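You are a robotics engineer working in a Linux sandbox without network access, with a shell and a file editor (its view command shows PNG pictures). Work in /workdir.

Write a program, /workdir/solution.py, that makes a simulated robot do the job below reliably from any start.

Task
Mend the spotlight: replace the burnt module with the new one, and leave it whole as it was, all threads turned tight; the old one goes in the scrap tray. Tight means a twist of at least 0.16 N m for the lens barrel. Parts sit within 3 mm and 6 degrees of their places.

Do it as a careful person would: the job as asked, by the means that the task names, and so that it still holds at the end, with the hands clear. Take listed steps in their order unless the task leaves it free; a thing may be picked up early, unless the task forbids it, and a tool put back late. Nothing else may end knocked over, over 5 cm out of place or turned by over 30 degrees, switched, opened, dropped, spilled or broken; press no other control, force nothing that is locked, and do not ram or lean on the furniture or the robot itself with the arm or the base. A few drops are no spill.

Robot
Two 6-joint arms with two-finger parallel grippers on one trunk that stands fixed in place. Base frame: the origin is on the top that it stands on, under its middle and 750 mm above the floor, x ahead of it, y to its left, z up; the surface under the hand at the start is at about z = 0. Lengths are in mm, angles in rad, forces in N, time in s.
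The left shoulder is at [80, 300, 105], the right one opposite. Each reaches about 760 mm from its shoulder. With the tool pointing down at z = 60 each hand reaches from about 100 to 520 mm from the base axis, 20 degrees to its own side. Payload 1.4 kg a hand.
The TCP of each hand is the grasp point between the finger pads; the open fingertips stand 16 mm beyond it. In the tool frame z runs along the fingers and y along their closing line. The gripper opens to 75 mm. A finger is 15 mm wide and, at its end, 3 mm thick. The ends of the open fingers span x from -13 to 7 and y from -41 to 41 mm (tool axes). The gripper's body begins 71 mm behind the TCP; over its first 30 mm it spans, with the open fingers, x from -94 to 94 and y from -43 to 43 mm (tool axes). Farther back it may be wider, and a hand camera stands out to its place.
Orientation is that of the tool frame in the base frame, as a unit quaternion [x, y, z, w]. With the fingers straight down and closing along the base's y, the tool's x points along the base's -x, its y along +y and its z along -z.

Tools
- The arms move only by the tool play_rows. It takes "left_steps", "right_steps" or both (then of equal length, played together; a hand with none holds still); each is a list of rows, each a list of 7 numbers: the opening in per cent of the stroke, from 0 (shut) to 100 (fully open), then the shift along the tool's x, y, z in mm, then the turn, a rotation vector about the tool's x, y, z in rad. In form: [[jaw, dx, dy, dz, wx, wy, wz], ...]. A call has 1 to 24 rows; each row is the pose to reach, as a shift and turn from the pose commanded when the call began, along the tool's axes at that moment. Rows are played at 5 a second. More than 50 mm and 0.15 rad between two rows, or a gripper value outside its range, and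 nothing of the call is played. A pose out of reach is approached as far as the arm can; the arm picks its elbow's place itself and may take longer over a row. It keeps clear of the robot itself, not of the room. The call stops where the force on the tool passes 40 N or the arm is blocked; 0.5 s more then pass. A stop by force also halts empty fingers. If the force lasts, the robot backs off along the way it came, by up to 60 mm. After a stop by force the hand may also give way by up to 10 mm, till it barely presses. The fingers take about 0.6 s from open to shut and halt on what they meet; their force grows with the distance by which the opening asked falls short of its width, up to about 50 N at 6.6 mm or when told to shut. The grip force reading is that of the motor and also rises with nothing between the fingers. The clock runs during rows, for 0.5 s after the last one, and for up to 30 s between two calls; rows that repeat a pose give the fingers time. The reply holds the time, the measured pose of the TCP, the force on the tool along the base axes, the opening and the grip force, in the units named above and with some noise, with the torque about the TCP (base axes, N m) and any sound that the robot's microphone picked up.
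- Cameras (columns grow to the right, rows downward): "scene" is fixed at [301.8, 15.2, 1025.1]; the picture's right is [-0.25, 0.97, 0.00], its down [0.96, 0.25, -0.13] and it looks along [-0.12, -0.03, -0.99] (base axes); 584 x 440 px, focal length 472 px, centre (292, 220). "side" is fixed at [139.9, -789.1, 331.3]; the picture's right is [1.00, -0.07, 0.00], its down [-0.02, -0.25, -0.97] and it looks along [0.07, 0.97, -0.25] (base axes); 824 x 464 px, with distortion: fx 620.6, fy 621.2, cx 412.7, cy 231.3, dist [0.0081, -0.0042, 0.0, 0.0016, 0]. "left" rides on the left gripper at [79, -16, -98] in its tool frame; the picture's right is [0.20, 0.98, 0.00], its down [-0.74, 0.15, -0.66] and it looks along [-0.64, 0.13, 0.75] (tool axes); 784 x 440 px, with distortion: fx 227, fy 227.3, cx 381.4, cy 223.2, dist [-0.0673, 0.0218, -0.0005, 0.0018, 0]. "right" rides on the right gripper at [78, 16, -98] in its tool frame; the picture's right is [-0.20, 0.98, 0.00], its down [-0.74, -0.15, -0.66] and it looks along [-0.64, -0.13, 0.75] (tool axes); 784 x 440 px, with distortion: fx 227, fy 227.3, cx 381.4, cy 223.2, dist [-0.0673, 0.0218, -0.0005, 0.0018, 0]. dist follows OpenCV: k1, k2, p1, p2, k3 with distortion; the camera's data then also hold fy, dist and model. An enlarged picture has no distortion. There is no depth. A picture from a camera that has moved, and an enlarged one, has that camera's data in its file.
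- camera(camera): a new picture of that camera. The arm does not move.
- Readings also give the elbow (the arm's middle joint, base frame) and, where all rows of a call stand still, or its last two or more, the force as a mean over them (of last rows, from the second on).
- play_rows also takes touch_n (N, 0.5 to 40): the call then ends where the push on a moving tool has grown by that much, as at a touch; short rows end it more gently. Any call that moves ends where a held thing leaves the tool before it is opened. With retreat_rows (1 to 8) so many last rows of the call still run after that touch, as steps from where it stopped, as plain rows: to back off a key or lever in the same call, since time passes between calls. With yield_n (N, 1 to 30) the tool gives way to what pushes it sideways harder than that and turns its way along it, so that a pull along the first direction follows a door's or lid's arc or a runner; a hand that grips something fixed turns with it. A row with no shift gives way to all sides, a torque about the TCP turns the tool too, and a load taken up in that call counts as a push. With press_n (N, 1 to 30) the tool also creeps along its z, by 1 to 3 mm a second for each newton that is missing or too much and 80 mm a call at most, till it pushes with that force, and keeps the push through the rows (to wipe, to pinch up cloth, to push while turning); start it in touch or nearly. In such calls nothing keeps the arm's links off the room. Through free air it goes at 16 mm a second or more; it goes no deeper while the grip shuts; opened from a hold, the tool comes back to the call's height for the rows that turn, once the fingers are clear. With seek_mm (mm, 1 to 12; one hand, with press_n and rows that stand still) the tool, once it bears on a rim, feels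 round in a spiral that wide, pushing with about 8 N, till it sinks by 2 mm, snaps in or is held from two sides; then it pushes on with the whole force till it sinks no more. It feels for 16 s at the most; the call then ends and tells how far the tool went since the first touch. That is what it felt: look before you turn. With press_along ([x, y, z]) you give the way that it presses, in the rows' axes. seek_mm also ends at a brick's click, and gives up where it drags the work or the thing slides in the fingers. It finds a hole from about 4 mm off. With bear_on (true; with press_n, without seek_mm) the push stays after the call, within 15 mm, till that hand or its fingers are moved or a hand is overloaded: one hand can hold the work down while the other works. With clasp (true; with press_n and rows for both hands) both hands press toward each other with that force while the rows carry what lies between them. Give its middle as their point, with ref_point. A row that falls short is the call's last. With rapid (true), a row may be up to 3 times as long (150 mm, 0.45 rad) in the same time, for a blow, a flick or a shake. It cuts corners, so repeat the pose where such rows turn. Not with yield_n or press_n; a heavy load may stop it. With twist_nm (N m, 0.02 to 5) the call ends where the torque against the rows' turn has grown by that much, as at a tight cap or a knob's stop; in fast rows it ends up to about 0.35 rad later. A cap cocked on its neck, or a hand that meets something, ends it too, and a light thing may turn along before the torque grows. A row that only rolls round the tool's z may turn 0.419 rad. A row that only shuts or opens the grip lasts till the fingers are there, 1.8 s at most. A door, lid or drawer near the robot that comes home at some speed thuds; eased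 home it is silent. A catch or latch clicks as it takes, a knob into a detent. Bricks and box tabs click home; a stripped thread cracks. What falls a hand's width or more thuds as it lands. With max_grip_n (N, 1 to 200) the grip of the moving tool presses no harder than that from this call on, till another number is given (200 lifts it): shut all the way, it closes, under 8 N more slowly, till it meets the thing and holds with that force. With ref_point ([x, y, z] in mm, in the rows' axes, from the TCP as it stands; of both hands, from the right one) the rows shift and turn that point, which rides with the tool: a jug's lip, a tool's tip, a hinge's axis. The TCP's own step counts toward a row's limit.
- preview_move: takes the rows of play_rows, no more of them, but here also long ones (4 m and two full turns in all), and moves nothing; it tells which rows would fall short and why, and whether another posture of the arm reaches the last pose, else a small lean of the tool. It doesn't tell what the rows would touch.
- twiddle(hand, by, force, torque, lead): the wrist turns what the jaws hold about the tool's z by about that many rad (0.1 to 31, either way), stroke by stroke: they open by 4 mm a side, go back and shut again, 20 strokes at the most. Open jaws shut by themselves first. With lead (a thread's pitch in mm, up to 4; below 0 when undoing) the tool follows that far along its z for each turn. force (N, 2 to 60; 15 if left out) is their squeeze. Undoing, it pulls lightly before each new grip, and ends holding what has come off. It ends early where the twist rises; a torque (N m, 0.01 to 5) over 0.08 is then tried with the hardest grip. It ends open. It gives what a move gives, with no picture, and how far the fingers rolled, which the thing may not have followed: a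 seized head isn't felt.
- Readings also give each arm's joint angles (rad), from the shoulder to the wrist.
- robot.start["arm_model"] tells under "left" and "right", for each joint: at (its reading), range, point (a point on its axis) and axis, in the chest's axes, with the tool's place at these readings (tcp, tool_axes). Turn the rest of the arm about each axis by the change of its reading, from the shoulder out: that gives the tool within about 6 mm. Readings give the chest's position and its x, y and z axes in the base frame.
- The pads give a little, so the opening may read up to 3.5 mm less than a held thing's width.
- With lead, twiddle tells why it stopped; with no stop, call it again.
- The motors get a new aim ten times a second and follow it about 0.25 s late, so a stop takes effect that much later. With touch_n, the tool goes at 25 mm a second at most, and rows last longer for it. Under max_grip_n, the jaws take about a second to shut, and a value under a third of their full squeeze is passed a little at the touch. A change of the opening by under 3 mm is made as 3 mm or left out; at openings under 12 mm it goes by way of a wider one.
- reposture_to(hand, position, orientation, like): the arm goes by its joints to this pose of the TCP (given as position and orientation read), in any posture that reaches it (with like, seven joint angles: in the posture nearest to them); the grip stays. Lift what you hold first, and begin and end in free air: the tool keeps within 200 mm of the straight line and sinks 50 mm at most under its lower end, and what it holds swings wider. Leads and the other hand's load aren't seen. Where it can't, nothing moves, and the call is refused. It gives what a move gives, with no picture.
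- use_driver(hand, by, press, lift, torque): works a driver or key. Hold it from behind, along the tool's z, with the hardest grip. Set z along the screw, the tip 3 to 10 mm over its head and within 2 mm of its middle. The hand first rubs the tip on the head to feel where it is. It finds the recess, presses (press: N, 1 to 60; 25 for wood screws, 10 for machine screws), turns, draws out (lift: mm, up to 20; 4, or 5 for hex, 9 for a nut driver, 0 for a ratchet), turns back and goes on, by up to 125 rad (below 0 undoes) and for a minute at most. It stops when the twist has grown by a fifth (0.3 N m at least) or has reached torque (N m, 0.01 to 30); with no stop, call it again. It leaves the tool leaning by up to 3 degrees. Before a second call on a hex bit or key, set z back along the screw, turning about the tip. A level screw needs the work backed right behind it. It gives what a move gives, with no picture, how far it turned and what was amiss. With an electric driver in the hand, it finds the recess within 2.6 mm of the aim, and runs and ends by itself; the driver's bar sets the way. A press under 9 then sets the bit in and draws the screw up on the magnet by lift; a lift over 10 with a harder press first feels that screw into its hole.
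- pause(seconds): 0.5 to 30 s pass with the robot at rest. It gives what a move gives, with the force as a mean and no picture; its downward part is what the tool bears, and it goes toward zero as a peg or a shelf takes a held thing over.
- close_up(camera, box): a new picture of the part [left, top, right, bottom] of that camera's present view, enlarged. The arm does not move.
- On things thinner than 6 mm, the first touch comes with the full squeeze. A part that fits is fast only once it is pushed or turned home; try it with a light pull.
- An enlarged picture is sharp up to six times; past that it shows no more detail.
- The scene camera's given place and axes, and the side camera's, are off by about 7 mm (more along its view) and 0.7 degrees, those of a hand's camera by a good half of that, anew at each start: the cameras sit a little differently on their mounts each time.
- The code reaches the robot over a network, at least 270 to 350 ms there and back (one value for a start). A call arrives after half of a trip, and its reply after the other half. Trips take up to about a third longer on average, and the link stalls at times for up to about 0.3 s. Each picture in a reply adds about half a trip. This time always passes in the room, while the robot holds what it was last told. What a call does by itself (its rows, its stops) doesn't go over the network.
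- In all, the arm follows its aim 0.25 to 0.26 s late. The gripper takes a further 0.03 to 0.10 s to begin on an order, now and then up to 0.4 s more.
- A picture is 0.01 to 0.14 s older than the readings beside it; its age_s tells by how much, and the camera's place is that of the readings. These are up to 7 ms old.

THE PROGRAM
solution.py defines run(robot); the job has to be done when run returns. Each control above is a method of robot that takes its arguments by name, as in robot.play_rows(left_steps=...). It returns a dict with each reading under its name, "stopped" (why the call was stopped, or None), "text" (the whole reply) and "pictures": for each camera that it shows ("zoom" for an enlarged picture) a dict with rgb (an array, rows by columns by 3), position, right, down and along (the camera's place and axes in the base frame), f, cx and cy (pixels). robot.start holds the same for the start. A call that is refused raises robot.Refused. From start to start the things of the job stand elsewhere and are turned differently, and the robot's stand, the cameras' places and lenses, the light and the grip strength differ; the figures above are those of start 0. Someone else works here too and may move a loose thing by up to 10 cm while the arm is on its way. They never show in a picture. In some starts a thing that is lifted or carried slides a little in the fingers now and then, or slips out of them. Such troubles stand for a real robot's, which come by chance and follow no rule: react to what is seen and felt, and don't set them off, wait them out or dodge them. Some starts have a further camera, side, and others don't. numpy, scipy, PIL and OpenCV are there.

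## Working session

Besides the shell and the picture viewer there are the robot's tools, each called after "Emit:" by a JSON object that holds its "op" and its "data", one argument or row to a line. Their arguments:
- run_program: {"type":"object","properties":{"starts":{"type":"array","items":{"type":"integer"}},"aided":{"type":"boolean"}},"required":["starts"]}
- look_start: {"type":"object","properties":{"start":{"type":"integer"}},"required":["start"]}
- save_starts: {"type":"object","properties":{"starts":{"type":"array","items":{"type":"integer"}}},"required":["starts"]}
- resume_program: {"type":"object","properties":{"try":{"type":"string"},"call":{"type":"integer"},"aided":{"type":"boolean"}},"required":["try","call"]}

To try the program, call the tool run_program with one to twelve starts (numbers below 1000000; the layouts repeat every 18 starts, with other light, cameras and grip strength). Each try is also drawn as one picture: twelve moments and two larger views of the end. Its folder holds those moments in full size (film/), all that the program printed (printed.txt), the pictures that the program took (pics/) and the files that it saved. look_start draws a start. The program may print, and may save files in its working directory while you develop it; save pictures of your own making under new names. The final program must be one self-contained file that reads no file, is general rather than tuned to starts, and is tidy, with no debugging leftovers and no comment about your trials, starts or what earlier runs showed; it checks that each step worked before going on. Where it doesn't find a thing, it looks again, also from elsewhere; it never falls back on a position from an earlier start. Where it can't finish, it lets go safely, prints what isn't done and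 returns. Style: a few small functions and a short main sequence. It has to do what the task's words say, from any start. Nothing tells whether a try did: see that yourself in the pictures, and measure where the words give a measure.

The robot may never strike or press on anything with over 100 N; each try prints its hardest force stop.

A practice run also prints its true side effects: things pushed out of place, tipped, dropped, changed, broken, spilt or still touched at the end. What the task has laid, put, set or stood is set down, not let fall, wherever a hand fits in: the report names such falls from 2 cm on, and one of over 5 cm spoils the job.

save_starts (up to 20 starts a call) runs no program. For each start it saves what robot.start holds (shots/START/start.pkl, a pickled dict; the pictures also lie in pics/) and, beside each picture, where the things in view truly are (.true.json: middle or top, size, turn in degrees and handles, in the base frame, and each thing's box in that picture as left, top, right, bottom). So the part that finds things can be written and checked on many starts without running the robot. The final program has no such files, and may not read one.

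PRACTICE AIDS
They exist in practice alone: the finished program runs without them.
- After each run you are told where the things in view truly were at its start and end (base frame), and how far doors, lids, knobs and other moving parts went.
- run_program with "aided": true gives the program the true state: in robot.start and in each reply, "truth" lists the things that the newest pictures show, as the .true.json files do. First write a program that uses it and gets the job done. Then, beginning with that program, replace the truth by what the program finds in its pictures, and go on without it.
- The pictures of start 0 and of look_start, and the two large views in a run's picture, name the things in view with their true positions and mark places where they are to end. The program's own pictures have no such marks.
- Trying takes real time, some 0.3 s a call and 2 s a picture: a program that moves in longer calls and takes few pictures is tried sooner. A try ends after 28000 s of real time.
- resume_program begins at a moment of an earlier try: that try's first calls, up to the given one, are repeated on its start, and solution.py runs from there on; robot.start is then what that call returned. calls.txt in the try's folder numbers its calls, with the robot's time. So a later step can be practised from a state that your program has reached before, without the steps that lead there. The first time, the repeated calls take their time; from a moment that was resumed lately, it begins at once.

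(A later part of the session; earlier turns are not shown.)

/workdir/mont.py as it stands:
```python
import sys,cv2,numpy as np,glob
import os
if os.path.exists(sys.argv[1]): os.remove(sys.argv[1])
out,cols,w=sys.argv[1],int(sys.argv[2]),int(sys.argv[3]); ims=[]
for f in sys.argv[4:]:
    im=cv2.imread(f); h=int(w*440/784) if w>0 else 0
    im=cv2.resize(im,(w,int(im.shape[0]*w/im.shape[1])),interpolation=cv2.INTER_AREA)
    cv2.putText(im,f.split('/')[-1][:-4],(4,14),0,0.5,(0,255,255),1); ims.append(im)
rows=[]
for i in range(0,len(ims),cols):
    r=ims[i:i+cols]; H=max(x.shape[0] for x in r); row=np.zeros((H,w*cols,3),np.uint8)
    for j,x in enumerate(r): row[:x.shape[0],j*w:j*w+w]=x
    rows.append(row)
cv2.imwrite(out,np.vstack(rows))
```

Emit:
{"op": "run_program", "data": {
  "starts": [108,3,105,112,113,114,115,116,117,118,119,120],
  "aided": true
}}

```text
start 108: the program ran to its end; ended at 793 s after 387 calls; force stops 0; side effects: none; picture: runs/026_start108/film.png
truly, at the start (base frame, mm): spotlight body middle [235.0, 17.0, 41.0], turned -67.0 degrees; new module middle [192.0, -181.0, 9.0], turned -35.0 degrees; reflector cup middle [235.0, 17.0, 96.0], turned -67.0 degrees; lens barrel middle [235.0, 17.0, 91.0], turned -67.0 degrees; burnt module middle [235.0, 17.0, 83.0], turned -67.0 degrees; scrap top [255.0, 290.0, 4.0], turned -87.0 degrees; scrap tray middle [255.0, 290.0, 14.0], turned -87.0 degrees; blue tote middle [625.0, -400.0, 50.0], turned -91.0 degrees; leaflet middle [570.0, 91.0, 133.0], turned -76.0 degrees
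truly, at the end (base frame, mm): spotlight body middle [235.0, 17.0, 41.0], turned -67.0 degrees; new module middle [235.0, 17.0, 83.0], turned -67.0 degrees; reflector cup middle [235.0, 17.0, 96.0], turned -103.0 degrees; lens barrel middle [235.0, 17.0, 91.0], turned -110.0 degrees; burnt module middle [256.0, 279.0, 13.0], turned 79.0 degrees; scrap top [255.0, 290.0, 4.0], turned -87.0 degrees; scrap tray middle [255.0, 290.0, 14.0], turned -87.0 degrees; blue tote middle [625.0, -400.0, 50.0], turned -91.0 degrees
Setback: the part slipped from the right hand
Setback: the part slipped from the left hand

start 3: the program ran to its end; ended at 827 s after 425 calls; force stops 1, the hardest at 40 N; side effects: none; picture: runs/026_start3/film.png
truly, at the start (base frame, mm): spotlight body middle [207.0, -152.0, 41.0], turned -27.0 degrees; new module middle [221.0, 116.0, 9.0], turned -40.0 degrees; reflector cup middle [206.0, -152.0, 96.0], turned -27.0 degrees; lens barrel middle [207.0, -152.0, 91.0], turned -27.0 degrees; burnt module middle [207.0, -152.0, 83.0], turned -27.0 degrees; scrap top [205.0, 240.0, 4.0], turned -87.0 degrees; scrap tray middle [205.0, 240.0, 14.0], turned -87.0 degrees; blue tote middle [575.0, -450.0, 50.0], turned -91.0 degrees; leaflet middle [569.0, -62.0, 133.0], turned -93.0 degrees
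truly, at the end (base frame, mm): spotlight body middle [207.0, -152.0, 41.0], turned -27.0 degrees; new module middle [207.0, -152.0, 83.0], turned -27.0 degrees; reflector cup middle [207.0, -152.0, 96.0], turned -58.0 degrees; lens barrel middle [207.0, -152.0, 91.0], turned -29.0 degrees; burnt module middle [204.0, 243.0, 13.0], turned 66.0 degrees; scrap top [205.0, 240.0, 4.0], turned -87.0 degrees; scrap tray middle [205.0, 240.0, 14.0], turned -87.0 degrees; blue tote middle [575.0, -450.0, 50.0], turned -91.0 degrees
Setback: the left arm did not get where it was sent

start 105: the program ran to its end; ended at 654 s after 329 calls; force stops 0; side effects: none; picture: runs/026_start105/film.png
truly, at the start (base frame, mm): spotlight body middle [384.0, -144.0, 41.0], turned -164.0 degrees; new module middle [241.0, -182.0, 9.0], turned 99.0 degrees; reflector cup middle [384.0, -144.0, 96.0], turned -164.0 degrees; lens barrel middle [384.0, -144.0, 91.0], turned -164.0 degrees; burnt module middle [384.0, -144.0, 83.0], turned -164.0 degrees; scrap top [305.0, 140.0, 4.0], turned -87.0 degrees; scrap tray middle [305.0, 140.0, 14.0], turned -87.0 degrees; leaflet middle [651.0, -120.0, 133.0], turned -79.0 degrees; blue tote middle [675.0, -550.0, 50.0], turned -91.0 degrees
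truly, at the end (base frame, mm): spotlight body middle [384.0, -144.0, 41.0], turned -164.0 degrees; new module middle [383.0, -144.0, 83.0], turned 16.0 degrees; reflector cup middle [383.0, -144.0, 96.0], turned -167.0 degrees; lens barrel middle [384.0, -144.0, 91.0], turned 155.0 degrees; burnt module middle [313.0, 148.0, 13.0], turned -130.0 degrees; scrap top [305.0, 140.0, 4.0], turned -87.0 degrees; scrap tray middle [305.0, 140.0, 14.0], turned -87.0 degrees; blue tote middle [675.0, -550.0, 50.0], turned -91.0 degrees

start 112: the program ran to its end; ended at 654 s after 310 calls; force stops 0; side effects: none; picture: runs/026_start112/film.png
truly, at the start (base frame, mm): spotlight body middle [274.0, -203.0, 41.0], turned -104.0 degrees; new module middle [316.0, 16.0, 9.0], turned 176.0 degrees; reflector cup middle [274.0, -203.0, 96.0], turned -104.0 degrees; lens barrel middle [274.0, -203.0, 91.0], turned -104.0 degrees; burnt module middle [274.0, -203.0, 83.0], turned -104.0 degrees; scrap top [255.0, 190.0, 4.0], turned -87.0 degrees; scrap tray middle [255.0, 190.0, 14.0], turned -87.0 degrees; blue tote middle [625.0, -500.0, 50.0], turned -91.0 degrees; leaflet middle [642.0, 0.0, 133.0], turned -85.0 degrees
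truly, at the end (base frame, mm): spotlight body middle [274.0, -204.0, 41.0], turned -104.0 degrees; new module middle [275.0, -203.0, 83.0], turned 76.0 degrees; reflector cup middle [274.0, -203.0, 96.0], turned -106.0 degrees; lens barrel middle [274.0, -204.0, 91.0], turned -162.0 degrees; burnt module middle [260.0, 202.0, 13.0], turned -61.0 degrees; scrap top [255.0, 190.0, 4.0], turned -87.0 degrees; scrap tray middle [255.0, 190.0, 14.0], turned -87.0 degrees; blue tote middle [625.0, -500.0, 50.0], turned -91.0 degrees

start 113: the program ran to its end; ended at 497 s after 229 calls; force stops 0; side effects: none; picture: runs/026_start113/film.png
truly, at the start (base frame, mm): spotlight body middle [157.0, 0.0, 41.0], turned -137.0 degrees; new module middle [286.0, -195.0, 9.0], turned -151.0 degrees; reflector cup middle [157.0, 0.0, 96.0], turned -137.0 degrees; lens barrel middle [157.0, 0.0, 91.0], turned -137.0 degrees; burnt module middle [157.0, 0.0, 83.0], turned -137.0 degrees; scrap top [255.0, 240.0, 4.0], turned -87.0 degrees; scrap tray middle [255.0, 240.0, 14.0], turned -87.0 degrees; leaflet middle [546.0, 127.0, 133.0], turned -106.0 degrees; blue tote middle [625.0, -450.0, 50.0], turned -91.0 degrees
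truly, at the end (base frame, mm): spotlight body middle [157.0, 0.0, 41.0], turned -137.0 degrees; new module middle [286.0, -195.0, 9.0], turned -151.0 degrees; reflector cup middle [317.0, -29.0, 11.0], turned -106.0 degrees; lens barrel middle [366.0, 49.0, 29.0], turned -87.0 degrees; burnt module middle [157.0, 0.0, 83.0], turned -137.0 degrees; scrap top [255.0, 240.0, 4.0], turned -87.0 degrees; scrap tray middle [255.0, 240.0, 14.0], turned -87.0 degrees; blue tote middle [625.0, -450.0, 50.0], turned -91.0 degrees
Setback: the lens barrel is not in sight
Setback: the lens barrel is not in sight
Setback: the lens barrel is not in sight
Setback: the lens barrel is not in sight
Setback: the lens barrel is not in sight
Setback: the lens barrel is not in sight
Setback: the lens barrel is not in sight
Setback: the lens barrel is not in sight
Not done: scrap burnt module, put_on new module, put_on reflector cup, screw_on lens barrel, scrap burnt module

start 114: the program ran to its end; ended at 634 s after 297 calls; force stops 0; side effects: none; picture: runs/026_start114/film.png
truly, at the start (base frame, mm): spotlight body middle [264.0, -79.0, 41.0], turned -87.0 degrees; new module middle [294.0, -197.0, 9.0], turned -170.0 degrees; reflector cup middle [264.0, -79.0, 96.0], turned -87.0 degrees; lens barrel middle [264.0, -79.0, 91.0], turned -87.0 degrees; burnt module middle [264.0, -79.0, 83.0], turned -87.0 degrees; scrap top [255.0, 140.0, 4.0], turned -87.0 degrees; scrap tray middle [255.0, 140.0, 14.0], turned -87.0 degrees; leaflet middle [565.0, 14.0, 133.0], turned -104.0 degrees; blue tote middle [625.0, -550.0, 50.0], turned -91.0 degrees
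truly, at the end (base frame, mm): spotlight body middle [264.0, -79.0, 41.0], turned -87.0 degrees; new module middle [264.0, -79.0, 83.0], turned 93.0 degrees; reflector cup middle [264.0, -79.0, 96.0], turned -87.0 degrees; lens barrel middle [264.0, -79.0, 91.0], turned -129.0 degrees; burnt module middle [253.0, 132.0, 13.0], turned -68.0 degrees; scrap top [255.0, 140.0, 4.0], turned -87.0 degrees; scrap tray middle [255.0, 140.0, 14.0], turned -87.0 degrees; blue tote middle [625.0, -550.0, 50.0], turned -91.0 degrees

start 115: the program ran to its end; ended at 649 s after 308 calls; force stops 0; side effects: none; picture: runs/026_start115/film.png
truly, at the start (base frame, mm): spotlight body middle [364.0, -111.0, 41.0], turned -63.0 degrees; new module middle [239.0, -255.0, 9.0], turned -54.0 degrees; reflector cup middle [364.0, -111.0, 96.0], turned -63.0 degrees; lens barrel middle [364.0, -111.0, 91.0], turned -63.0 degrees; burnt module middle [364.0, -111.0, 83.0], turned -63.0 degrees; scrap top [305.0, 140.0, 4.0], turned -87.0 degrees; scrap tray middle [305.0, 140.0, 14.0], turned -87.0 degrees; leaflet middle [607.0, -154.0, 133.0], turned -95.0 degrees; blue tote middle [675.0, -550.0, 50.0], turned -91.0 degrees
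truly, at the end (base frame, mm): spotlight body middle [364.0, -111.0, 41.0], turned -63.0 degrees; new module middle [364.0, -111.0, 83.0], turned -63.0 degrees; reflector cup middle [364.0, -111.0, 96.0], turned -71.0 degrees; lens barrel middle [364.0, -111.0, 91.0], turned -104.0 degrees; burnt module middle [314.0, 152.0, 13.0], turned -33.0 degrees; scrap top [305.0, 140.0, 4.0], turned -87.0 degrees; scrap tray middle [305.0, 140.0, 14.0], turned -87.0 degrees; blue tote middle [675.0, -550.0, 50.0], turned -91.0 degrees

start 116: the program ran to its end; ended at 656 s after 323 calls; force stops 0; side effects: none; picture: runs/026_start116/film.png
truly, at the start (base frame, mm): spotlight body middle [295.0, -54.0, 41.0], turned -84.0 degrees; new module middle [283.0, -182.0, 9.0], turned 130.0 degrees; reflector cup middle [295.0, -54.0, 96.0], turned -84.0 degrees; lens barrel middle [295.0, -54.0, 91.0], turned -84.0 degrees; burnt module middle [295.0, -54.0, 83.0], turned -84.0 degrees; scrap top [305.0, 190.0, 4.0], turned -87.0 degrees; scrap tray middle [305.0, 190.0, 14.0], turned -87.0 degrees; leaflet middle [543.0, -75.0, 133.0], turned -91.0 degrees; blue tote middle [675.0, -500.0, 50.0], turned -91.0 degrees
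truly, at the end (base frame, mm): spotlight body middle [295.0, -54.0, 41.0], turned -84.0 degrees; new module middle [295.0, -54.0, 83.0], turned 95.0 degrees; reflector cup middle [295.0, -54.0, 96.0], turned -56.0 degrees; lens barrel middle [295.0, -54.0, 91.0], turned -123.0 degrees; burnt module middle [307.0, 190.0, 13.0], turned -53.0 degrees; scrap top [305.0, 190.0, 4.0], turned -87.0 degrees; scrap tray middle [305.0, 190.0, 14.0], turned -87.0 degrees; blue tote middle [675.0, -500.0, 50.0], turned -91.0 degrees

start 117: the program ran to its end; ended at 654 s after 313 calls; force stops 0; side effects: none; picture: runs/026_start117/film.png
truly, at the start (base frame, mm): spotlight body middle [181.0, -90.0, 41.0], turned -67.0 degrees; new module middle [369.0, -83.0, 9.0], turned 133.0 degrees; reflector cup middle [181.0, -90.0, 96.0], turned -67.0 degrees; lens barrel middle [181.0, -90.0, 91.0], turned -67.0 degrees; burnt module middle [181.0, -90.0, 83.0], turned -67.0 degrees; scrap top [305.0, 190.0, 4.0], turned -87.0 degrees; scrap tray middle [305.0, 190.0, 14.0], turned -87.0 degrees; leaflet middle [607.0, 60.0, 133.0], turned -107.0 degrees; blue tote middle [675.0, -500.0, 50.0], turned -91.0 degrees
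truly, at the end (base frame, mm): spotlight body middle [182.0, -90.0, 41.0], turned -67.0 degrees; new module middle [182.0, -89.0, 83.0], turned 113.0 degrees; reflector cup middle [182.0, -89.0, 96.0], turned -66.0 degrees; lens barrel middle [182.0, -90.0, 91.0], turned -114.0 degrees; burnt module middle [307.0, 192.0, 13.0], turned -19.0 degrees; scrap top [305.0, 190.0, 4.0], turned -87.0 degrees; scrap tray middle [305.0, 190.0, 14.0], turned -87.0 degrees; blue tote middle [675.0, -500.0, 50.0], turned -91.0 degrees

start 118: the program ran to its end; ended at 685 s after 325 calls; force stops 0; side effects: none; picture: runs/026_start118/film.png
truly, at the start (base frame, mm): spotlight body middle [339.0, -89.0, 41.0], turned -59.0 degrees; new module middle [405.0, -239.0, 9.0], turned -118.0 degrees; reflector cup middle [339.0, -89.0, 96.0], turned -59.0 degrees; lens barrel middle [339.0, -89.0, 91.0], turned -59.0 degrees; burnt module middle [339.0, -89.0, 83.0], turned -59.0 degrees; scrap top [305.0, 190.0, 4.0], turned -87.0 degrees; scrap tray middle [305.0, 190.0, 14.0], turned -87.0 degrees; leaflet middle [594.0, -67.0, 133.0], turned -99.0 degrees; blue tote middle [675.0, -500.0, 50.0], turned -91.0 degrees
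truly, at the end (base frame, mm): spotlight body middle [339.0, -89.0, 41.0], turned -59.0 degrees; new module middle [338.0, -89.0, 83.0], turned -59.0 degrees; reflector cup middle [338.0, -89.0, 96.0], turned -64.0 degrees; lens barrel middle [339.0, -89.0, 91.0], turned -103.0 degrees; burnt module middle [309.0, 192.0, 13.0], turned -25.0 degrees; scrap top [305.0, 190.0, 4.0], turned -87.0 degrees; scrap tray middle [305.0, 190.0, 14.0], turned -87.0 degrees; blue tote middle [675.0, -500.0, 50.0], turned -91.0 degrees

start 119: the program ran to its end; ended at 671 s after 286 calls; force stops 0; side effects: none; picture: runs/026_start119/film.png
truly, at the start (base frame, mm): spotlight body middle [214.0, 9.0, 41.0], turned -105.0 degrees; new module middle [383.0, -103.0, 9.0], turned -104.0 degrees; reflector cup middle [214.0, 9.0, 96.0], turned -105.0 degrees; lens barrel middle [214.0, 9.0, 91.0], turned -105.0 degrees; burnt module middle [214.0, 9.0, 83.0], turned -105.0 degrees; scrap top [305.0, 190.0, 4.0], turned -87.0 degrees; scrap tray middle [305.0, 190.0, 14.0], turned -87.0 degrees; leaflet middle [602.0, 56.0, 133.0], turned -99.0 degrees; blue tote middle [675.0, -500.0, 50.0], turned -91.0 degrees
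truly, at the end (base frame, mm): spotlight body middle [214.0, 9.0, 41.0], turned -105.0 degrees; new module middle [383.0, -103.0, 9.0], turned -104.0 degrees; reflector cup middle [215.0, 122.0, 11.0], turned -27.0 degrees; lens barrel middle [377.0, 40.0, 29.0], turned -123.0 degrees; burnt module middle [213.0, 10.0, 83.0], turned -105.0 degrees; scrap top [305.0, 190.0, 4.0], turned -87.0 degrees; scrap tray middle [305.0, 190.0, 14.0], turned -87.0 degrees; blue tote middle [675.0, -500.0, 50.0], turned -91.0 degrees
Setback: the part slipped from the left hand
Setback: the reflector cup is not to be found upright
Setback: the reflector cup is not to be found upright
Setback: the reflector cup is not to be found upright
Setback: the reflector cup is not to be found upright
Setback: the reflector cup is not to be found upright
Setback: the reflector cup is not to be found upright
Setback: the reflector cup is not to be found upright
Not done: take_off reflector cup, scrap burnt module, put_on new module, put_on reflector cup, screw_on lens barrel, scrap burnt module

start 120: the program ran to its end; ended at 705 s after 343 calls; force stops 0; side effects: none; picture: runs/026_start120/film.png
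truly, at the start (base frame, mm): spotlight body middle [294.0, 62.0, 41.0], turned -14.0 degrees; new module middle [216.0, -159.0, 9.0], turned 75.0 degrees; reflector cup middle [294.0, 62.0, 96.0], turned -14.0 degrees; lens barrel middle [294.0, 62.0, 91.0], turned -14.0 degrees; burnt module middle [294.0, 62.0, 83.0], turned -14.0 degrees; scrap top [255.0, 290.0, 4.0], turned -87.0 degrees; scrap tray middle [255.0, 290.0, 14.0], turned -87.0 degrees; blue tote middle [625.0, -400.0, 50.0], turned -91.0 degrees; leaflet middle [626.0, -7.0, 133.0], turned -83.0 degrees
truly, at the end (base frame, mm): spotlight body middle [294.0, 62.0, 41.0], turned -14.0 degrees; new module middle [295.0, 62.0, 83.0], turned 166.0 degrees; reflector cup middle [295.0, 62.0, 96.0], turned -60.0 degrees; lens barrel middle [294.0, 62.0, 91.0], turned -60.0 degrees; burnt module middle [255.0, 286.0, 13.0], turned 101.0 degrees; scrap top [255.0, 290.0, 4.0], turned -87.0 degrees; scrap tray middle [255.0, 290.0, 14.0], turned -87.0 degrees; blue tote middle [625.0, -400.0, 50.0], turned -91.0 degrees
```

```bash
cd /workdir && grep -v '   play' runs/026_start113/dev.txt | tail -60 | cut -c1-220; ls runs/026_start113 | grep survey
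```

```text
[40 294s] see reflector cup 1.00 [-0.1  0.2  0.8] [ 0.3 -0.4  0. ]  TRUE [317.0, -29.0] yaw -106.0 tilt 0 z 0.0
[41 297s] see reflector cup 0.95 [ 0.  -0.1  0. ] [ 0.  -0.2  0. ]  TRUE [317.0, -29.0] yaw -106.0 tilt 0 z 0.0
[41 297s] STEP scrap burnt module
[41 305s] find body 0.8964618 [146.  18.]
[41 305s] find tray 58.0 [242.25 256.09   0.  ]
[41 305s] find new module 0.94907033 [ 274. -178.    0.] [202.93 192.38 158.61] next 0.5850059
[41 305s] find lens barrel 0.41639763 [348.  66.   0.] [67.24 70.32 69.98] next 0.32489508
[42 316s] find lens barrel 0.32902905 [208. -50.   0.] [37.96 39.36 39.  ] next 0.27696797
[43 326s] find lens barrel 0.33299667 [342.  70.   0.] [61.86 64.77 64.69] next -0.012587469
[43 326s] TROUBLE the lens barrel is not in sight
[43 329s] find body 0.8939215 [146.  18.]
[43 329s] find tray 58.0 [242.19 256.19   0.  ]
[43 329s] find new module 0.94762063 [ 274. -178.    0.] [203.28 192.8  158.52] next 0.5801151
[43 329s] find lens barrel 0.392667 [348.  66.   0.] [67.51 70.72 70.44] next 0.33034313
[44 340s] find lens barrel 0.33562213 [208. -50.   0.] [37.28 38.52 38.21] next 0.27509958
[45 350s] find lens barrel 0.21261331 [342.  62.   0.] [41.1  43.49 41.34] next -0.018931482
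[45 350s] TROUBLE the lens barrel is not in sight
[45 353s] find body 0.8972338 [146.  16.]
[45 353s] find tray 58.0 [242.19 256.19   0.  ]
[45 353s] find new module 0.9528656 [ 274. -178.    0.] [202.94 192.52 158.68] next 0.5780532
[45 353s] find lens barrel 0.3903229 [350.  66.   0.] [69.88 72.87 72.51] next 0.3240105
[46 364s] find lens barrel 0.3260299 [210. -50.   0.] [39.08 40.42 39.85] next 0.2688643
[47 374s] find lens barrel 0.19236043 [344.  64.   0.] [39.93 41.36 38.77] next -0.019134091
[47 374s] TROUBLE the lens barrel is not in sight
[47 377s] find body 0.8934414 [146.  18.]
[47 377s] find tray 58.0 [242.19 256.19   0.  ]
[47 377s] find new module 0.9555944 [ 274. -178.    0.] [203.06 192.58 158.62] next 0.5868358
[47 377s] find lens barrel 0.39663512 [348.  66.   0.] [67.67 70.79 70.22] next 0.32914716
[48 388s] find lens barrel 0.32521427 [210. -50.   0.] [38.67 39.84 39.64] next 0.25896445
[49 398s] find lens barrel 0.21374102 [342.  64.   0.] [39.16 41.59 39.1 ] next -0.017440228
[49 398s] TROUBLE the lens barrel is not in sight
[49 401s] find body 0.8978102 [146.  18.]
[49 401s] find tray 58.0 [242.19 256.19   0.  ]
[49 401s] find new module 0.95001584 [ 274. -178.    0.] [202.84 192.47 158.75] next 0.5687698
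[49 401s] find lens barrel 0.3874901 [348.  66.   0.] [67.93 71.08 70.76] next 0.33815053
[50 412s] find lens barrel 0.33052045 [210. -50.   0.] [38.91 40.14 39.79] next 0.28510708
[51 422s] find lens barrel 0.19830526 [342.  64.   0.] [37.81 39.86 37.26] next -0.018556384
[51 422s] TROUBLE the lens barrel is not in sight
[51 425s] find body 0.89322406 [146.  18.]
[51 425s] find tray 58.0 [242.19 256.19   0.  ]
[51 425s] find new module 0.9510888 [ 274. -178.    0.] [202.74 192.11 158.02] next 0.5631898
[51 425s] find lens barrel 0.38324717 [348.  66.   0.] [67.85 71.06 70.7 ] next 0.32396308
[52 436s] find lens barrel 0.33341542 [210. -48.   0.] [38.36 39.67 39.36] next 0.275859
[53 446s] find lens barrel 0.19260919 [342.  64.   0.] [38.51 40.64 37.9 ] next -0.017926738
[53 446s] TROUBLE the lens barrel is not in sight
[53 449s] find body 0.8939215 [146.  16.]
[53 449s] find tray 58.0 [242.17 256.     0.  ]
[53 449s] find new module 0.9523026 [ 274. -178.    0.] [202.62 192.06 158.23] next 0.5618012
[53 449s] find lens barrel 0.40368223 [348.  66.   0.] [67.49 70.77 70.24] next 0.33287105
[54 460s] find lens barrel 0.32253987 [210. -50.   0.] [38.53 39.73 39.54] next 0.2789201
[55 470s] find lens barrel 0.21144624 [344.  62.   0.] [40.23 42.41 39.95] next -0.018827315
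[55 470s] TROUBLE the lens barrel is not in sight
[55 473s] find body 0.89348686 [146.  18.]
[55 473s] find tray 58.0 [242.19 256.19   0.  ]
[55 473s] find new module 0.94831246 [ 274. -178.    0.] [202.08 191.71 157.43] next 0.57627195
[55 473s] find lens barrel 0.4130328 [348.  66.   0.] [67.92 70.91 70.62] next 0.34251374
[56 484s] find lens barrel 0.3267666 [210. -50.   0.] [38.62 39.73 39.37] next 0.26651287
[57 493s] find lens barrel 0.20589933 [344.  64.   0.] [39.36 41.15 38.68] next -0.02074701
[57 493s] TROUBLE the lens barrel is not in sight
[57 497s] real 663.6426479816437
survey000.jpg
survey033.jpg
```

```bash
cd /workdir && grep -n 'TROUBLE' runs/026_start119/dev.txt | head -3; n=$(grep -n 'TROUBLE' runs/026_start119/dev.txt | head -1 | cut -d: -f1); sed -n "$((n-25)),$((n+75))p" runs/026_start119/dev.txt | cut -c1-240
```

```text
130:[28 215s] TROUBLE the part slipped from the left hand
165:[37 293s] TROUBLE the reflector cup is not to be found upright
196:[45 356s] TROUBLE the reflector cup is not to be found upright
[23 187s]    play l 1  p [260.7 468.4 157.3] lag [-1.8 -0.8  2.2] [-0.5 -0.   0.3] F [-0.4, -0.3, 0.1] Mz -0.02 open 69.5
[23 187s] find body 0.85818714 [216.  10.]
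[23 187s] find tray 56.0 [305.95 192.62   0.  ]
[23 187s] find new module 0.96954685 [386. -98.   0.] [183.3  180.02 150.42] next -0.13163936
[23 187s] find lens barrel 0.984908 [378.  44.   0.] [61.06 65.25 63.8 ] next 0.07804449
[23 187s] plan reflector cup [(0.67, 'left', -62, 20), (0.64, 'left', -77, 20), (0.64, 'left', -47, 20)]
[23 190s]    play l 2  p [260.4 468.2 157.3] lag [-1.5 -0.6  2.3] [-0.  -0.1  0.2] F [-1.0, -0.8, -0.4] Mz -0.02 open 61.8
[23 195s]    play l 24  p [213.9  17.6 141.7] lag [ 1.2 -5.4  0.5] [-0.  -0.6  0.6] F [-0.7, 0.7, -0.8] Mz 0.01 open 61.8
[23 196s]    play l 1  p [213.9  17.5 141.8] lag [ 1.2 -5.3  0.4] [ 0.  -0.5  0.5] F [-0.8, 1.3, -0.2] Mz 0.0 open 61.8
[24 196s] fix 0.95 [ 0.3 -0.2 -0.3] [ 0.4 -0.3 -0.1]
[25 196s] fix 0.97 [-0.  -0.   0.1] [ 0.1 -0.  -0.1]
[25 196s] see reflector cup 0.94 [-1.   0.5  0. ] [-0.5 -0.1 -0. ] at [-1.   0.5 85. ] [-0.5 -0.1 -0. ] TRUE [213.0, 10.0] yaw -105.0 tilt 0 z 85.0
[25 199s]    play l 4  p [216.9   8.9 135.7] lag [-1.8 -1.4 -4.8] [ 0.7 -0.1  0.8] F [0.0, 0.3, 0.5] Mz -0.03 open 61.8
[26 199s] fix 0.96 [ 0.5 -0.1  0. ] [-0.  -0.1  0.1]
[26 199s] see reflector cup 0.95 [ 0.1  0.1 -0.1] [ 0.3 -0.1 -0. ] at [-0.9  0.6 84.9] [-0.2 -0.1 -0. ] TRUE [213.0, 10.0] yaw -105.0 tilt 0 z 85.0
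[26 202s]    play l 8  p [213.5  12.5 108.4] lag [-1.5 -0.8 -2.1] [ 0.4 -0.3  0.5] F [0.3, 1.6, 0.5] Mz 0.0 open 61.8
[27 202s] fix 0.96 [ 0.4 -0.   0.1] [ 0.  -0.   0.1]
[27 202s] see reflector cup 0.99 [ 0.1 -0.1  0. ] [-0.1 -0.1  0.3] at [-0.8  0.5 85. ] [-0.3 -0.2  0.3] TRUE [213.0, 10.0] yaw -105.0 tilt 0 z 85.0
[27 204s]    play l 3  p [214.   12.6 106.9] lag [-1.5 -0.7 -2.1] [ 0.2 -0.4  0.2] F [0.7, -0.5, 0.5] Mz 0.0 open 61.8
[27 205s]    play l 2  p [214.5  13.5 106.2] lag [-1.3 -1.3 -0.3] [-0.  -0.3 -0.1] F [0.2, 0.1, 0.0] Mz 0.03 open 61.8
[27 208s]    play l 2 {'max_grip_n': 8} p [214.2  13.4 106.2] lag [-1.  -1.2 -0.3] [-0.1 -0.2  0.2] F [0.5, -0.4, 1.3] Mz 0.0 open 38.5
[27 210s]    play l 5  p [214.8  15.4 132.8] lag [-0.3 -1.8  6.4] [-0.4 -0.2  0.1] F [-0.9, 0.5, -0.2] Mz 0.02 open 38.5
[28 210s] fix 0.96 [-1.9 -0.9 -0.4] [ 0.2 -0.  -0. ]
[28 210s] see reflector cup 0.97 [0.4 0.5 0.2] [-0.1 -0.  -0. ] at [ -1.8   2.2 111.3] [ 0.1 -0.1  0.1] TRUE [212.0, 11.0] yaw -105.0 tilt 1 z 111.0
[28 215s]    play l 23  p [287.4 197.  134.7] lag [ 17.3 159.2 -69.1] [-0.8  0.4 45.3] F [0.1, -0.6, 0.4] Mz 0.04 open 9.0 stopped in row 12 (left hand): the held thing left the tool; the commanded pose is now the measured one
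[28 215s] TROUBLE the part slipped from the left hand
[28 218s]    play l 2  p [287.3 196.9 134.7] lag [ 0.1  0.1 -0.1] [-0.1  0.  -0. ] F [0.0, 0.2, -0.2] Mz -0.03 open 16.0
[28 223s]    play l 19  p [257.7 465.7 160.6] lag [ 1.2  1.9 -1. ] [-0.4 -0.1  0. ] F [-1.0, -0.7, -0.7] Mz 0.0 open 16.0
[28 223s] find body 0.8606238 [216.  12.]
[28 223s] find tray 56.0 [305.95 192.62   0.  ]
[28 223s] find new module 0.9664608 [384. -98.   0.] [183.91 180.56 151.  ] next 0.012275521
[28 223s] find lens barrel 0.9860117 [378.  44.   0.] [61.32 65.38 63.99] next 0.31656662
[28 223s] find reflector cup 0.37856066 [210. 118.   0.] [ 93.46 101.63 100.35] next 0.1766646
[28 226s]    play l 2  p [258.2 468.4 164.7] lag [ 1.   1.9 -1.2] [-0.2  0.1 -0.1] F [0.1, 0.0, -0.7] Mz 0.02 open 61.8
[28 231s]    play l 24  p [215.   14.8 144. ] lag [-0.2 -2.6 -1.3] [-0.2 -0.3 -0. ] F [-0.2, 0.3, -1.1] Mz -0.01 open 61.8
[29 231s] fix 0.97 [ 2.6 11.  -5.7] [1.8 2.9 1.6]
[30 231s] fix 0.96 [-0.1 -0.1 -0. ] [ 0.  -0.   0.1]
[30 231s] see reflector cup 0.50 [  1.7  -3.2 -33.5] [ 7.8  6.  -0.2] at [ 1.7 -3.2 51.5] [ 7.8  6.  -0.2] TRUE [215.0, 122.0] yaw -27.0 tilt 180 z 0.0
[30 239s]    play l 24  p [256.9 465.1 161.1] lag [ 2.   2.5 -1.5] [-0.4 -0.2  0.6] F [-0.4, 0.5, -1.1] Mz -0.02 open 61.8
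[30 240s]    play r 2  p [ 259.6 -465.   158.9] lag [-0.6 -2.4  1.1] [ 0.1  0.  -0.1] F [-0.4, -0.1, -0.4] Mz 0.02 open 75.0
[31 240s] mount right [  85.35   15.82 -100.93] [0.28, 0.36, 0.46, 0.54, 0.99, 0.99, 0.48]
[31 242s]    play r 2  p [ 259.6 -465.1  158.9] lag [-0.6 -2.3  1.1] [ 0.1  0.  -0.1] F [0.6, 0.3, -0.5] Mz 0.0 open 62.0
[31 248s]    play r 24  p [182.2 -69.  136.9] lag [-2.6 -1.1  2.8] [ 0.8 -0.   0.7] F [0.7, -0.2, 0.6] Mz -0.05 open 62.0
[31 250s]    play r 9  p [182.2  71.   91.1] lag [-1.  -2.2 -3.5] [-0.8  0.5  0.1] F [0.1, 1.2, -0.4] Mz -0.02 open 62.0
[32 250s] see reflector cup 0.30 [26.  50.   3.3] [12.9 -5.4 -5.9]  TRUE [215.0, 122.0] yaw -27.0 tilt 180 z 0.0
[32 253s]    play r 2  p [182.   70.9  90.9] lag [-0.8 -2.1 -3.3] [-0.7  0.4  0.1] F [0.3, 0.2, -0.1] Mz -0.02 open 62.0
[32 257s]    play r 16  p [271.6  47.8  93.2] lag [ 3.8 -4.1 -5.6] [-0.7  0.3 -0.8] F [-0.1, 1.1, 0.4] Mz 0.01 open 62.0
[33 257s] see reflector cup 0.59 [46.1 -9.2 16.9] [ 3.1  0.6 -6.8]  TRUE [215.0, 122.0] yaw -27.0 tilt 180 z 0.0
[33 260s]    play r 2  p [271.7  47.6  93. ] lag [ 3.7 -3.9 -5.4] [-0.7  0.3 -0.8] F [-0.2, 0.0, 0.3] Mz 0.0 open 62.0
[33 264s]    play r 19  p [251.7 -49.7  89.9] lag [-0.  -4.  -2.3] [-0.4  0.6  0.1] F [-0.3, -0.7, 0.7] Mz -0.01 open 62.0
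[34 264s] see reflector cup 0.22 [-14.7  -0.2   3.5] [0.8 8.3 2.9]  TRUE [215.0, 122.0] yaw -27.0 tilt 180 z 0.0
[34 267s]    play r 2  p [251.7 -49.8  89.7] lag [-0.  -3.9 -2.1] [-0.4  0.6  0.1] F [0.6, 0.1, 1.3] Mz -0.03 open 62.0
[34 271s]    play r 19  p [154.2 -22.7  91.6] lag [-0.8 -4.7 -4. ] [-0.6  0.1 -0.3] F [-0.2, -0.9, 1.5] Mz 0.03 open 62.0
[35 271s] see reflector cup 0.31 [ 2.8  7.6 33.4] [ 7.7 -4.6  1. ]  TRUE [215.0, 122.0] yaw -27.0 tilt 180 z 0.0
[35 278s]    play r 23  p [ 287.1 -227.4  178.3] lag [ 2.3 -1.6  1.7] [0.3 0.5 0.1] F [-0.6, -0.1, -1.0] Mz 0.0 open 62.0
[36 283s]    play r 20  p [ 259.6 -460.8  158.1] lag [-0.6 -6.6  1.9] [ 0.2  0.6 -1.1] F [-0.2, 0.2, -1.2] Mz 0.02 open 62.0
[36 283s] find reflector cup 0.14200707 [394. -54.   0.] [37.61 47.41 41.9 ] next 0.12873586
[36 288s]    play l 19  p [289.9 230.2 179.5] lag [-0.4 -0.8 -0. ] [-0.4 -0.3 -0.9] F [0.6, -0.5, 1.2] Mz -0.04 open 61.8
[37 293s]    play l 19  p [256.2 466.  158.9] lag [2.7 1.6 0.6] [-0.3  0.3  0.6] F [-0.6, -0.7, -1.4] Mz -0.02 open 61.8
[37 293s] find reflector cup 0.3866025 [216. -84.   0.] [66.74 59.1  44.73] next 0.304135
[37 293s] TROUBLE the reflector cup is not to be found upright
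[37 296s]    play r 2  p [ 259.1 -461.5  157.9] lag [-0.1 -5.9  2.1] [ 0.1  0.3 -0.7] F [-0.9, 0.7, -0.2] Mz 0.01 open 75.0
[37 296s] find body 0.86208576 [216.  12.]
[37 296s] find tray 56.0 [306.   192.52   0.  ]
[37 296s] find new module 0.96608436 [386. -98.   0.] [183.76 180.74 150.94] next -0.0073073176
[37 296s] find lens barrel 0.98592347 [378.  44.   0.] [61.52 65.54 64.19] next 0.32028112
[37 296s] find reflector cup 0.3953244 [208. 116.   0.] [ 90.7  100.95  98.8 ] next 0.17601041
[37 299s]    play r 2  p [ 259.1 -461.7  158.1] lag [-0.1 -5.7  1.9] [ 0.   0.3 -0.6] F [-0.4, 0.4, -0.3] Mz 0.02 open 62.0
[37 305s]    play r 24  p [210.4   8.6 141.5] lag [ 4.5 -0.8  1.2] [-0.6 -0.  -0.3] F [-0.2, -1.9, -0.9] Mz -0.02 open 62.0
[37 306s]    play r 1  p [210.4   8.7 141.6] lag [ 4.5 -0.9  1.1] [-0.6 -0.  -0.3] F [-0.1, -0.6, -0.1] Mz 0.04 open 62.0
[38 306s] fix 0.94 [ 8.2 -9.4 -3.8] [-3.5 -0.2 -1.7]
[39 306s] fix 0.95 [-0.   0.1 -0. ] [-0.1 -0.  -0. ]
[39 306s] see reflector cup 0.53 [ -5.4  -8.5 -10.9] [-2.8  0.9  0. ] at [-5.4 -8.5 74.1] [-2.8  0.9  0. ] TRUE [215.0, 122.0] yaw -27.0 tilt 180 z 0.0
[39 309s]    play r 2  p [218.5  -0.4 137.8] lag [ 4.6 -1.1  1. ] [-0.7 -0.1 -0.3] F [-0.6, -0.7, -1.0] Mz 0.06 open 62.0
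[39 312s]    play r 14  p [182.7  68.8  92. ] lag [-1.2  0.3 -5. ] [-0.5  0.8  0.3] F [-0.6, -0.1, 0.5] Mz -0.03 open 62.0
[40 312s] see reflector cup 0.31 [ 36.2  48.6 -21.8] [ 6.9 -4.7 -6.6]  TRUE [215.0, 122.0] yaw -27.0 tilt 180 z 0.0
[40 315s]    play r 2  p [183.2  68.5  91.9] lag [-1.7  0.6 -4.9] [-0.5  0.6  0.2] F [0.4, -0.2, 0.7] Mz -0.01 open 62.0
[40 319s]    play r 17  p [272.6  47.6  89.5] lag [ 3.3 -3.7 -2.6] [-0.6  0.2 -0.9] F [0.8, -0.2, 1.8] Mz 0.02 open 62.0
[41 319s] see reflector cup 0.30 [-22.1  -6.1  -5.2] [-2.2  3.3  2. ]  TRUE [215.0, 122.0] yaw -27.0 tilt 180 z 0.0
[41 322s]    play r 2  p [272.7  47.4  89.2] lag [ 3.2 -3.5 -2.3] [-0.6  0.2 -0.9] F [0.8, 0.0, 0.1] Mz 0.04 open 62.0
[41 326s]    play r 20  p [252.8 -53.   88. ] lag [-0.8 -0.6 -1. ] [0.2 0.7 0.1] F [-1.0, 0.5, 1.5] Mz -0.01 open 62.0
[42 326s] see reflector cup 0.24 [ 1.9 20.5 20.7] [13.2  3.7 -0.2]  TRUE [215.0, 122.0] yaw -27.0 tilt 180 z 0.0
[42 329s]    play r 2  p [252.8 -53.2  87.8] lag [-0.8 -0.4 -0.8] [0.3 0.6 0. ] F [-0.6, 0.5, -0.4] Mz 0.03 open 62.0
[42 334s]    play r 20  p [154.5 -23.9  90.5] lag [-0.7 -3.2 -3.6] [-0.5 -0.  -0.4] F [-0.1, -0.2, 0.8] Mz 0.01 open 62.0
[43 334s] see reflector cup 0.33 [27.  -3.  34.6] [ 5.8 -9.7 -5.3]  TRUE [215.0, 122.0] yaw -27.0 tilt 180 z 0.0
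[43 341s]    play r 24  p [ 287.8 -226.8  175.8] lag [ 1.8 -2.2  3.7] [ 0.2  0.3 -0.2] F [-1.2, -0.3, -0.8] Mz -0.01 open 62.0
[44 346s]    play r 20  p [ 259.7 -462.6  158.2] lag [-0.8 -4.9  1.4] [ 0.2  0.4 -0.8] F [-0.2, 1.6, -0.5] Mz 0.01 open 62.0
[44 346s] find reflector cup 0.10128965 [392. -50.   0.] [32.71 40.85 36.  ] next 0.08258177
[44 351s]    play l 19  p [292.5 231.  178.9] lag [-3.1 -1.6  0.6] [-0.4 -0.4 -1.2] F [0.5, 0.3, 1.4] Mz 0.03 open 61.8
[45 356s]    play l 19  p [258.8 466.3 157.6] lag [0.1 1.3 2. ] [-0.1  0.   0.6] F [0.0, -1.5, -0.3] Mz -0.02 open 61.8
[45 356s] find reflector cup 0.3759844 [216. -84.   0.] [65.97 57.63 43.24] next 0.28796458
[45 356s] TROUBLE the reflector cup is not to be found upright
[45 359s]    play r 2  p [ 259.3 -463.7  158.4] lag [-0.4 -3.8  1.1] [ 0.2  0.4 -0.6] F [-0.6, 0.6, -1.3] Mz -0.03 open 75.0
[45 359s] find body 0.86353505 [216.  12.]
[45 359s] find tray 56.0 [305.95 192.62   0.  ]
[45 359s] find new module 0.9648695 [386. -98.   0.] [183.32 180.27 150.74] next 0.0011407459
[45 359s] find lens barrel 0.9852975 [378.  44.   0.] [61.3  65.44 63.94] next 0.3181472
[45 359s] find reflector cup 0.38473576 [210. 118.   0.] [ 93.8  101.96 100.78] next 0.17366141
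[45 362s]    play r 2  p [ 263.7 -464.8  159.6] lag [-0.2 -3.6  1. ] [ 0.2  0.4 -0.6] F [-0.8, -0.4, 0.1] Mz 0.04 open 62.0
[45 368s]    play r 24  p [213.7   6.8 140.1] lag [1.2 1.  2.6] [-0.3 -0.3 -0.3] F [0.3, -0.8, -0.8] Mz 0.01 open 62.0
[45 369s]    play r 1  p [213.7   6.8 140.2] lag [1.2 1.  2.5] [-0.3 -0.3 -0.3] F [0.5, -0.1, 0.6] Mz -0.01 open 62.0
```

```bash
cd /workdir && n=$(grep -n 'TROUBLE' runs/026_start3/dev.txt | head -1 | cut -d: -f1); sed -n "$((n-22)),$((n+15))p" runs/026_start3/dev.txt | cut -c1-330
```

```text
[43 317s] plan burnt module [(0.34, 'left', -103, 20), (0.34, 'left', -88, 20), (0.34, 'left', -73, 20)]
[43 320s]    play l 2  p [259.1 468.3 157.7] lag [-0.2 -0.7  2.3] [-0.2  0.  -0. ] F [0.4, -0.3, -0.9] Mz 0.01 open 75.0
[44 320s] mount left [ 75.8  -17.99 -92.35] [0.4, 0.51, 0.98, 0.98, 0.45, 0.41, 0.4]
[44 322s]    play l 2  p [259.1 468.3 157.7] lag [-0.2 -0.7  2.3] [-0.2  0.  -0. ] F [0.0, 0.1, 0.4] Mz -0.01 open 60.1
[44 328s]    play l 24  p [179.6  68.3 119.5] lag [-2.5 -1.   4. ] [-0.9 -0.  -0.9] F [1.1, -1.5, 1.3] Mz 0.02 open 60.1
[44 331s]    play l 11  p [ 205.9 -155.4  129.8] lag [-3.3 -2.2 -3.3] [0.5 0.3 0.1] F [-0.5, 3.0, -0.5] Mz -0.03 open 60.1
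[45 331s] fix 0.97 [ 4.   2.  -8.7] [ 4.  -1.3  3.2]
[46 331s] fix 0.96 [-0.1 -0.  -0.1] [-0.  -0.  -0.1]
[46 331s] see burnt module 0.99 [-0.5 -0.3 -0.3] [ -0.2  -0.2 -90.1] at [-0.5 -0.3 73.7] [ -0.2  -0.2 -90.1] TRUE [206.0, -152.0] yaw -27.0 tilt 0 z 74.0
[46 334s]    play l 4  p [ 202.  -157.7  102. ] lag [-3.4 -2.   8.4] [-1.   0.3 -0.6] F [0.6, -2.5, 0.9] Mz 0.0 open 60.1
[47 334s] fix 0.95 [ 0.1  0.5 -0.9] [ 0.4  0.1 -0. ]
[47 334s] see burnt module 0.98 [0.  0.1 0.2] [-0.1 -0.1 -0. ] at [-0.5 -0.3 73.9] [ -0.3  -0.3 -90.1] TRUE [206.0, -152.0] yaw -27.0 tilt 0 z 74.0
[47 336s]    play l 2  p [ 200.3 -157.4   97.1] lag [-1.7 -2.3  9.9] [-1.4 -0.1 -0.6] F [0.4, -2.1, 0.3] Mz 0.0 open 60.1
[48 336s] fix 0.95 [-0.3 -0.2  0.1] [ 0.1  0.  -0.1]
[48 336s] see burnt module 0.97 [-0.  0.  0.] [0.1 0.  0.1] at [-0.5 -0.2 73.9] [ -0.2  -0.3 -90.1] TRUE [206.0, -152.0] yaw -27.0 tilt 0 z 74.0
[48 338s]    play l 4  p [ 201.2 -157.2   93.8] lag [-0.9 -2.7 10.9] [-1.6 -0.2 -0.5] F [0.1, 0.7, 0.4] Mz -0.01 open 60.1
[48 340s]    play l 2  p [ 201.3 -156.5   91.3] lag [-0.6 -1.9  8. ] [-0.7 -0.  -0.2] F [-0.1, -1.5, 0.3] Mz 0.0 open 60.1
[48 342s]    play l 2 {'max_grip_n': 20} p [ 202.1 -157.2   92.7] lag [-1.3 -1.3  6.5] [-0.5  0.5 -0. ] F [-0.5, 0.1, 1.0] Mz -0.03 open 37.1
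[48 344s]    play l 3  p [ 202.7 -155.2  120.3] lag [-0.7 -2.   2.3] [0.5 0.3 0.1] F [-1.2, 2.2, -1.1] Mz 0.01 open 37.1
[49 344s] fix 0.97 [-1.  -0.4  0.7] [-0.3  0.  -0.1]
[49 344s] see burnt module 0.95 [ 0.1  0.3 -0.4] [0.2 0.  0. ] at [ -0.8   1.3 101.8] [ -0.4  -0.7 -90.1] TRUE [206.0, -151.0] yaw -27.0 tilt 1 z 102.0
[49 346s]    play l 24  p [ 202.8 -156.6   92.5] lag [ 37.  303.9  24.9] [ 2.1  4.3 84.6] F [-0.8, 0.1, 0.4] Mz 0.0 open 37.2 stops so far: 1, the hardest at 40 N stopped in row 3 (left hand): the force on the tool passed its limit at 40 N (the readings are from after the stop); the commanded pose is now the measured one
[49 346s] TROUBLE the left arm did not get where it was sent
[49 352s]    play l 16  p [166.7   5.9  69.8] lag [ 2.2  2.2 -6.6] [0.7 0.1 0.6] F [-0.3, -0.1, 1.2] Mz -0.03 open 37.2 stops so far: 1, the hardest at 40 N
[50 352s] see burnt module 0.87 [-0.1  0.4  0.9] [-0.1 -0.  -0.1]  TRUE [175.0, 11.0] yaw 6.0 tilt 1 z 51.0
[50 352s]    miss [ 2.3  2.6 -6.5] [ 0.7 -0.1  0.6]
[50 358s]    play l 24 {'touch_n': 5} p [167.    8.8  17.9] lag [  1.3   0.6 -25.9] [ 0.5 -0.1  0.3] F [-0.3, -0.2, 0.8] Mz 0.01 open 37.2 stops so far: 1, the hardest at 40 N stopped in row 19 (left hand): the force on the tool changed by as much as was asked; the commanded pose now lies on the row's line, as far along as the t
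[51 358s] see burnt module 0.96 [-0.1  0.   0. ] [ 0.1  0.1 -0. ]  TRUE [177.0, 13.0] yaw 6.0 tilt 1 z 0.0
[51 360s]    play l 2  p [167.    9.6  17.7] lag [ 0.  -0.8  0.2] [-0.3  0.  -0.1] F [-0.2, -0.1, 0.4] Mz 0.02 open 54.2 stops so far: 1, the hardest at 40 N
[51 361s]    play l 3  p [166.3  10.9  36.4] lag [ 0.9 -2.6  7.1] [-1.1 -0.3  0.1] F [-0.7, 0.6, -1.2] Mz 0.01 open 54.2 stops so far: 1, the hardest at 40 N
[52 361s] see burnt module 0.98 [ 1.4 -0.1 -0.1] [ 0.7 -0.4  1.6]  TRUE [178.0, 12.0] yaw 8.0 tilt 0 z 0.0
[52 367s]    play l 24  p [256.3 465.9 138.3] lag [ 2.6  1.8 -2.2] [-1.   0.   0.2] F [-1.4, -2.0, -0.4] Mz 0.01 open 54.2 stops so far: 1, the hardest at 40 N
[52 369s]    play l 3  p [256.4 465.6 162. ] lag [ 2.5  2.2 -2.6] [-1.   0.1  0.1] F [-1.4, -0.4, -0.8] Mz 0.03 open 54.2 stops so far: 1, the hardest at 40 N
[52 369s] find body 0.80679613 [ 202. -160.]
[52 369s] find tray 56.0 [204.39 226.29   0.  ]
[52 369s] find new module 0.965347 [220. 106.   0.] [209.16 203.53 172.23] next 0.60941434
[52 369s] find lens barrel 0.97744644 [ 336. -226.    0.] [57.88 61.6  60.31] next 0.11586702
[52 369s] find burnt module 0.8888903 [176.   4.   0.] [77.42 63.64 46.18] next 0.25947544
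```

```bash
cd /workdir && for f in runs/0{23,24,25,26}_start*/dev.txt; do awk -v F=$f '/STEP/{s=$0} /left the tool/{print F, s; print "    ", substr($0,1,110)}' $f; done; python3 mont.py v/a.png 2 900 runs/026_start113/survey000.jpg runs/026_start113/survey033.jpg runs/026_start113/p042.jpg runs/026_start113/p043.jpg
```

```text
runs/025_start108/dev.txt [0 0s] STEP take_off lens barrel
     [20 171s]    play l 10  p [225.2  27.2 172.1] lag [-0.2 -1.6 16.2] [0.1 0.1 0.1] F [1.1, -0.6, 0.1] Mz 0.0 ope
runs/025_start108/dev.txt [36 274s] STEP take_off reflector cup
     [42 306s]    play l 18  p [350.7 173.3 134.4] lag [ 39.9 194.4 -67.5] [ 0.5 -0.2 35.3] F [-0.7, -0.9, 0.1] Mz 
runs/025_start112/dev.txt [24 192s] STEP take_off reflector cup
     [33 236s]    play r 13  p [ 258.1 -463.6  160.9] lag [ 0.7 -3.6 -1.3] [ 0.7 -0.2  0.1] F [0.3, 0.0, -0.2] Mz -
runs/025_start8/dev.txt [23 181s] STEP take_off reflector cup
     [29 218s]    play r 14  p [ 360.3 -290.4   72.8] lag [-2.4  0.4 -5.6] [ 0.2  0.5 -0. ] F [-0.2, 0.2, 0.3] Mz 0
runs/026_start108/dev.txt [41 285s] STEP put_on new module
     [49 343s]    play r 24  p [ 221.1 -134.2  123.8] lag [  3.2 156.   -9.4] [  0.8  -2.7 -23.4] F [0.2, 0.1, -0.3
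runs/026_start108/dev.txt [62 429s] STEP put_on reflector cup
     [66 471s]    play l 19  p [378.5 298.9 132.9] lag [-158.2 -280.6  -10. ] [ -2.6  -0.2 -56.9] F [2.3, 0.3, 1.5]
runs/026_start119/dev.txt [23 180s] STEP take_off reflector cup
     [28 215s]    play l 23  p [287.4 197.  134.7] lag [ 17.3 159.2 -69.1] [-0.8  0.4 45.3] F [0.1, -0.6, 0.4] Mz 0awk: fatal: cannot open file `runs/023_start*/dev.txt' for reading: No such file or directory
awk: fatal: cannot open file `runs/024_start*/dev.txt' for reading: No such file or directory
```

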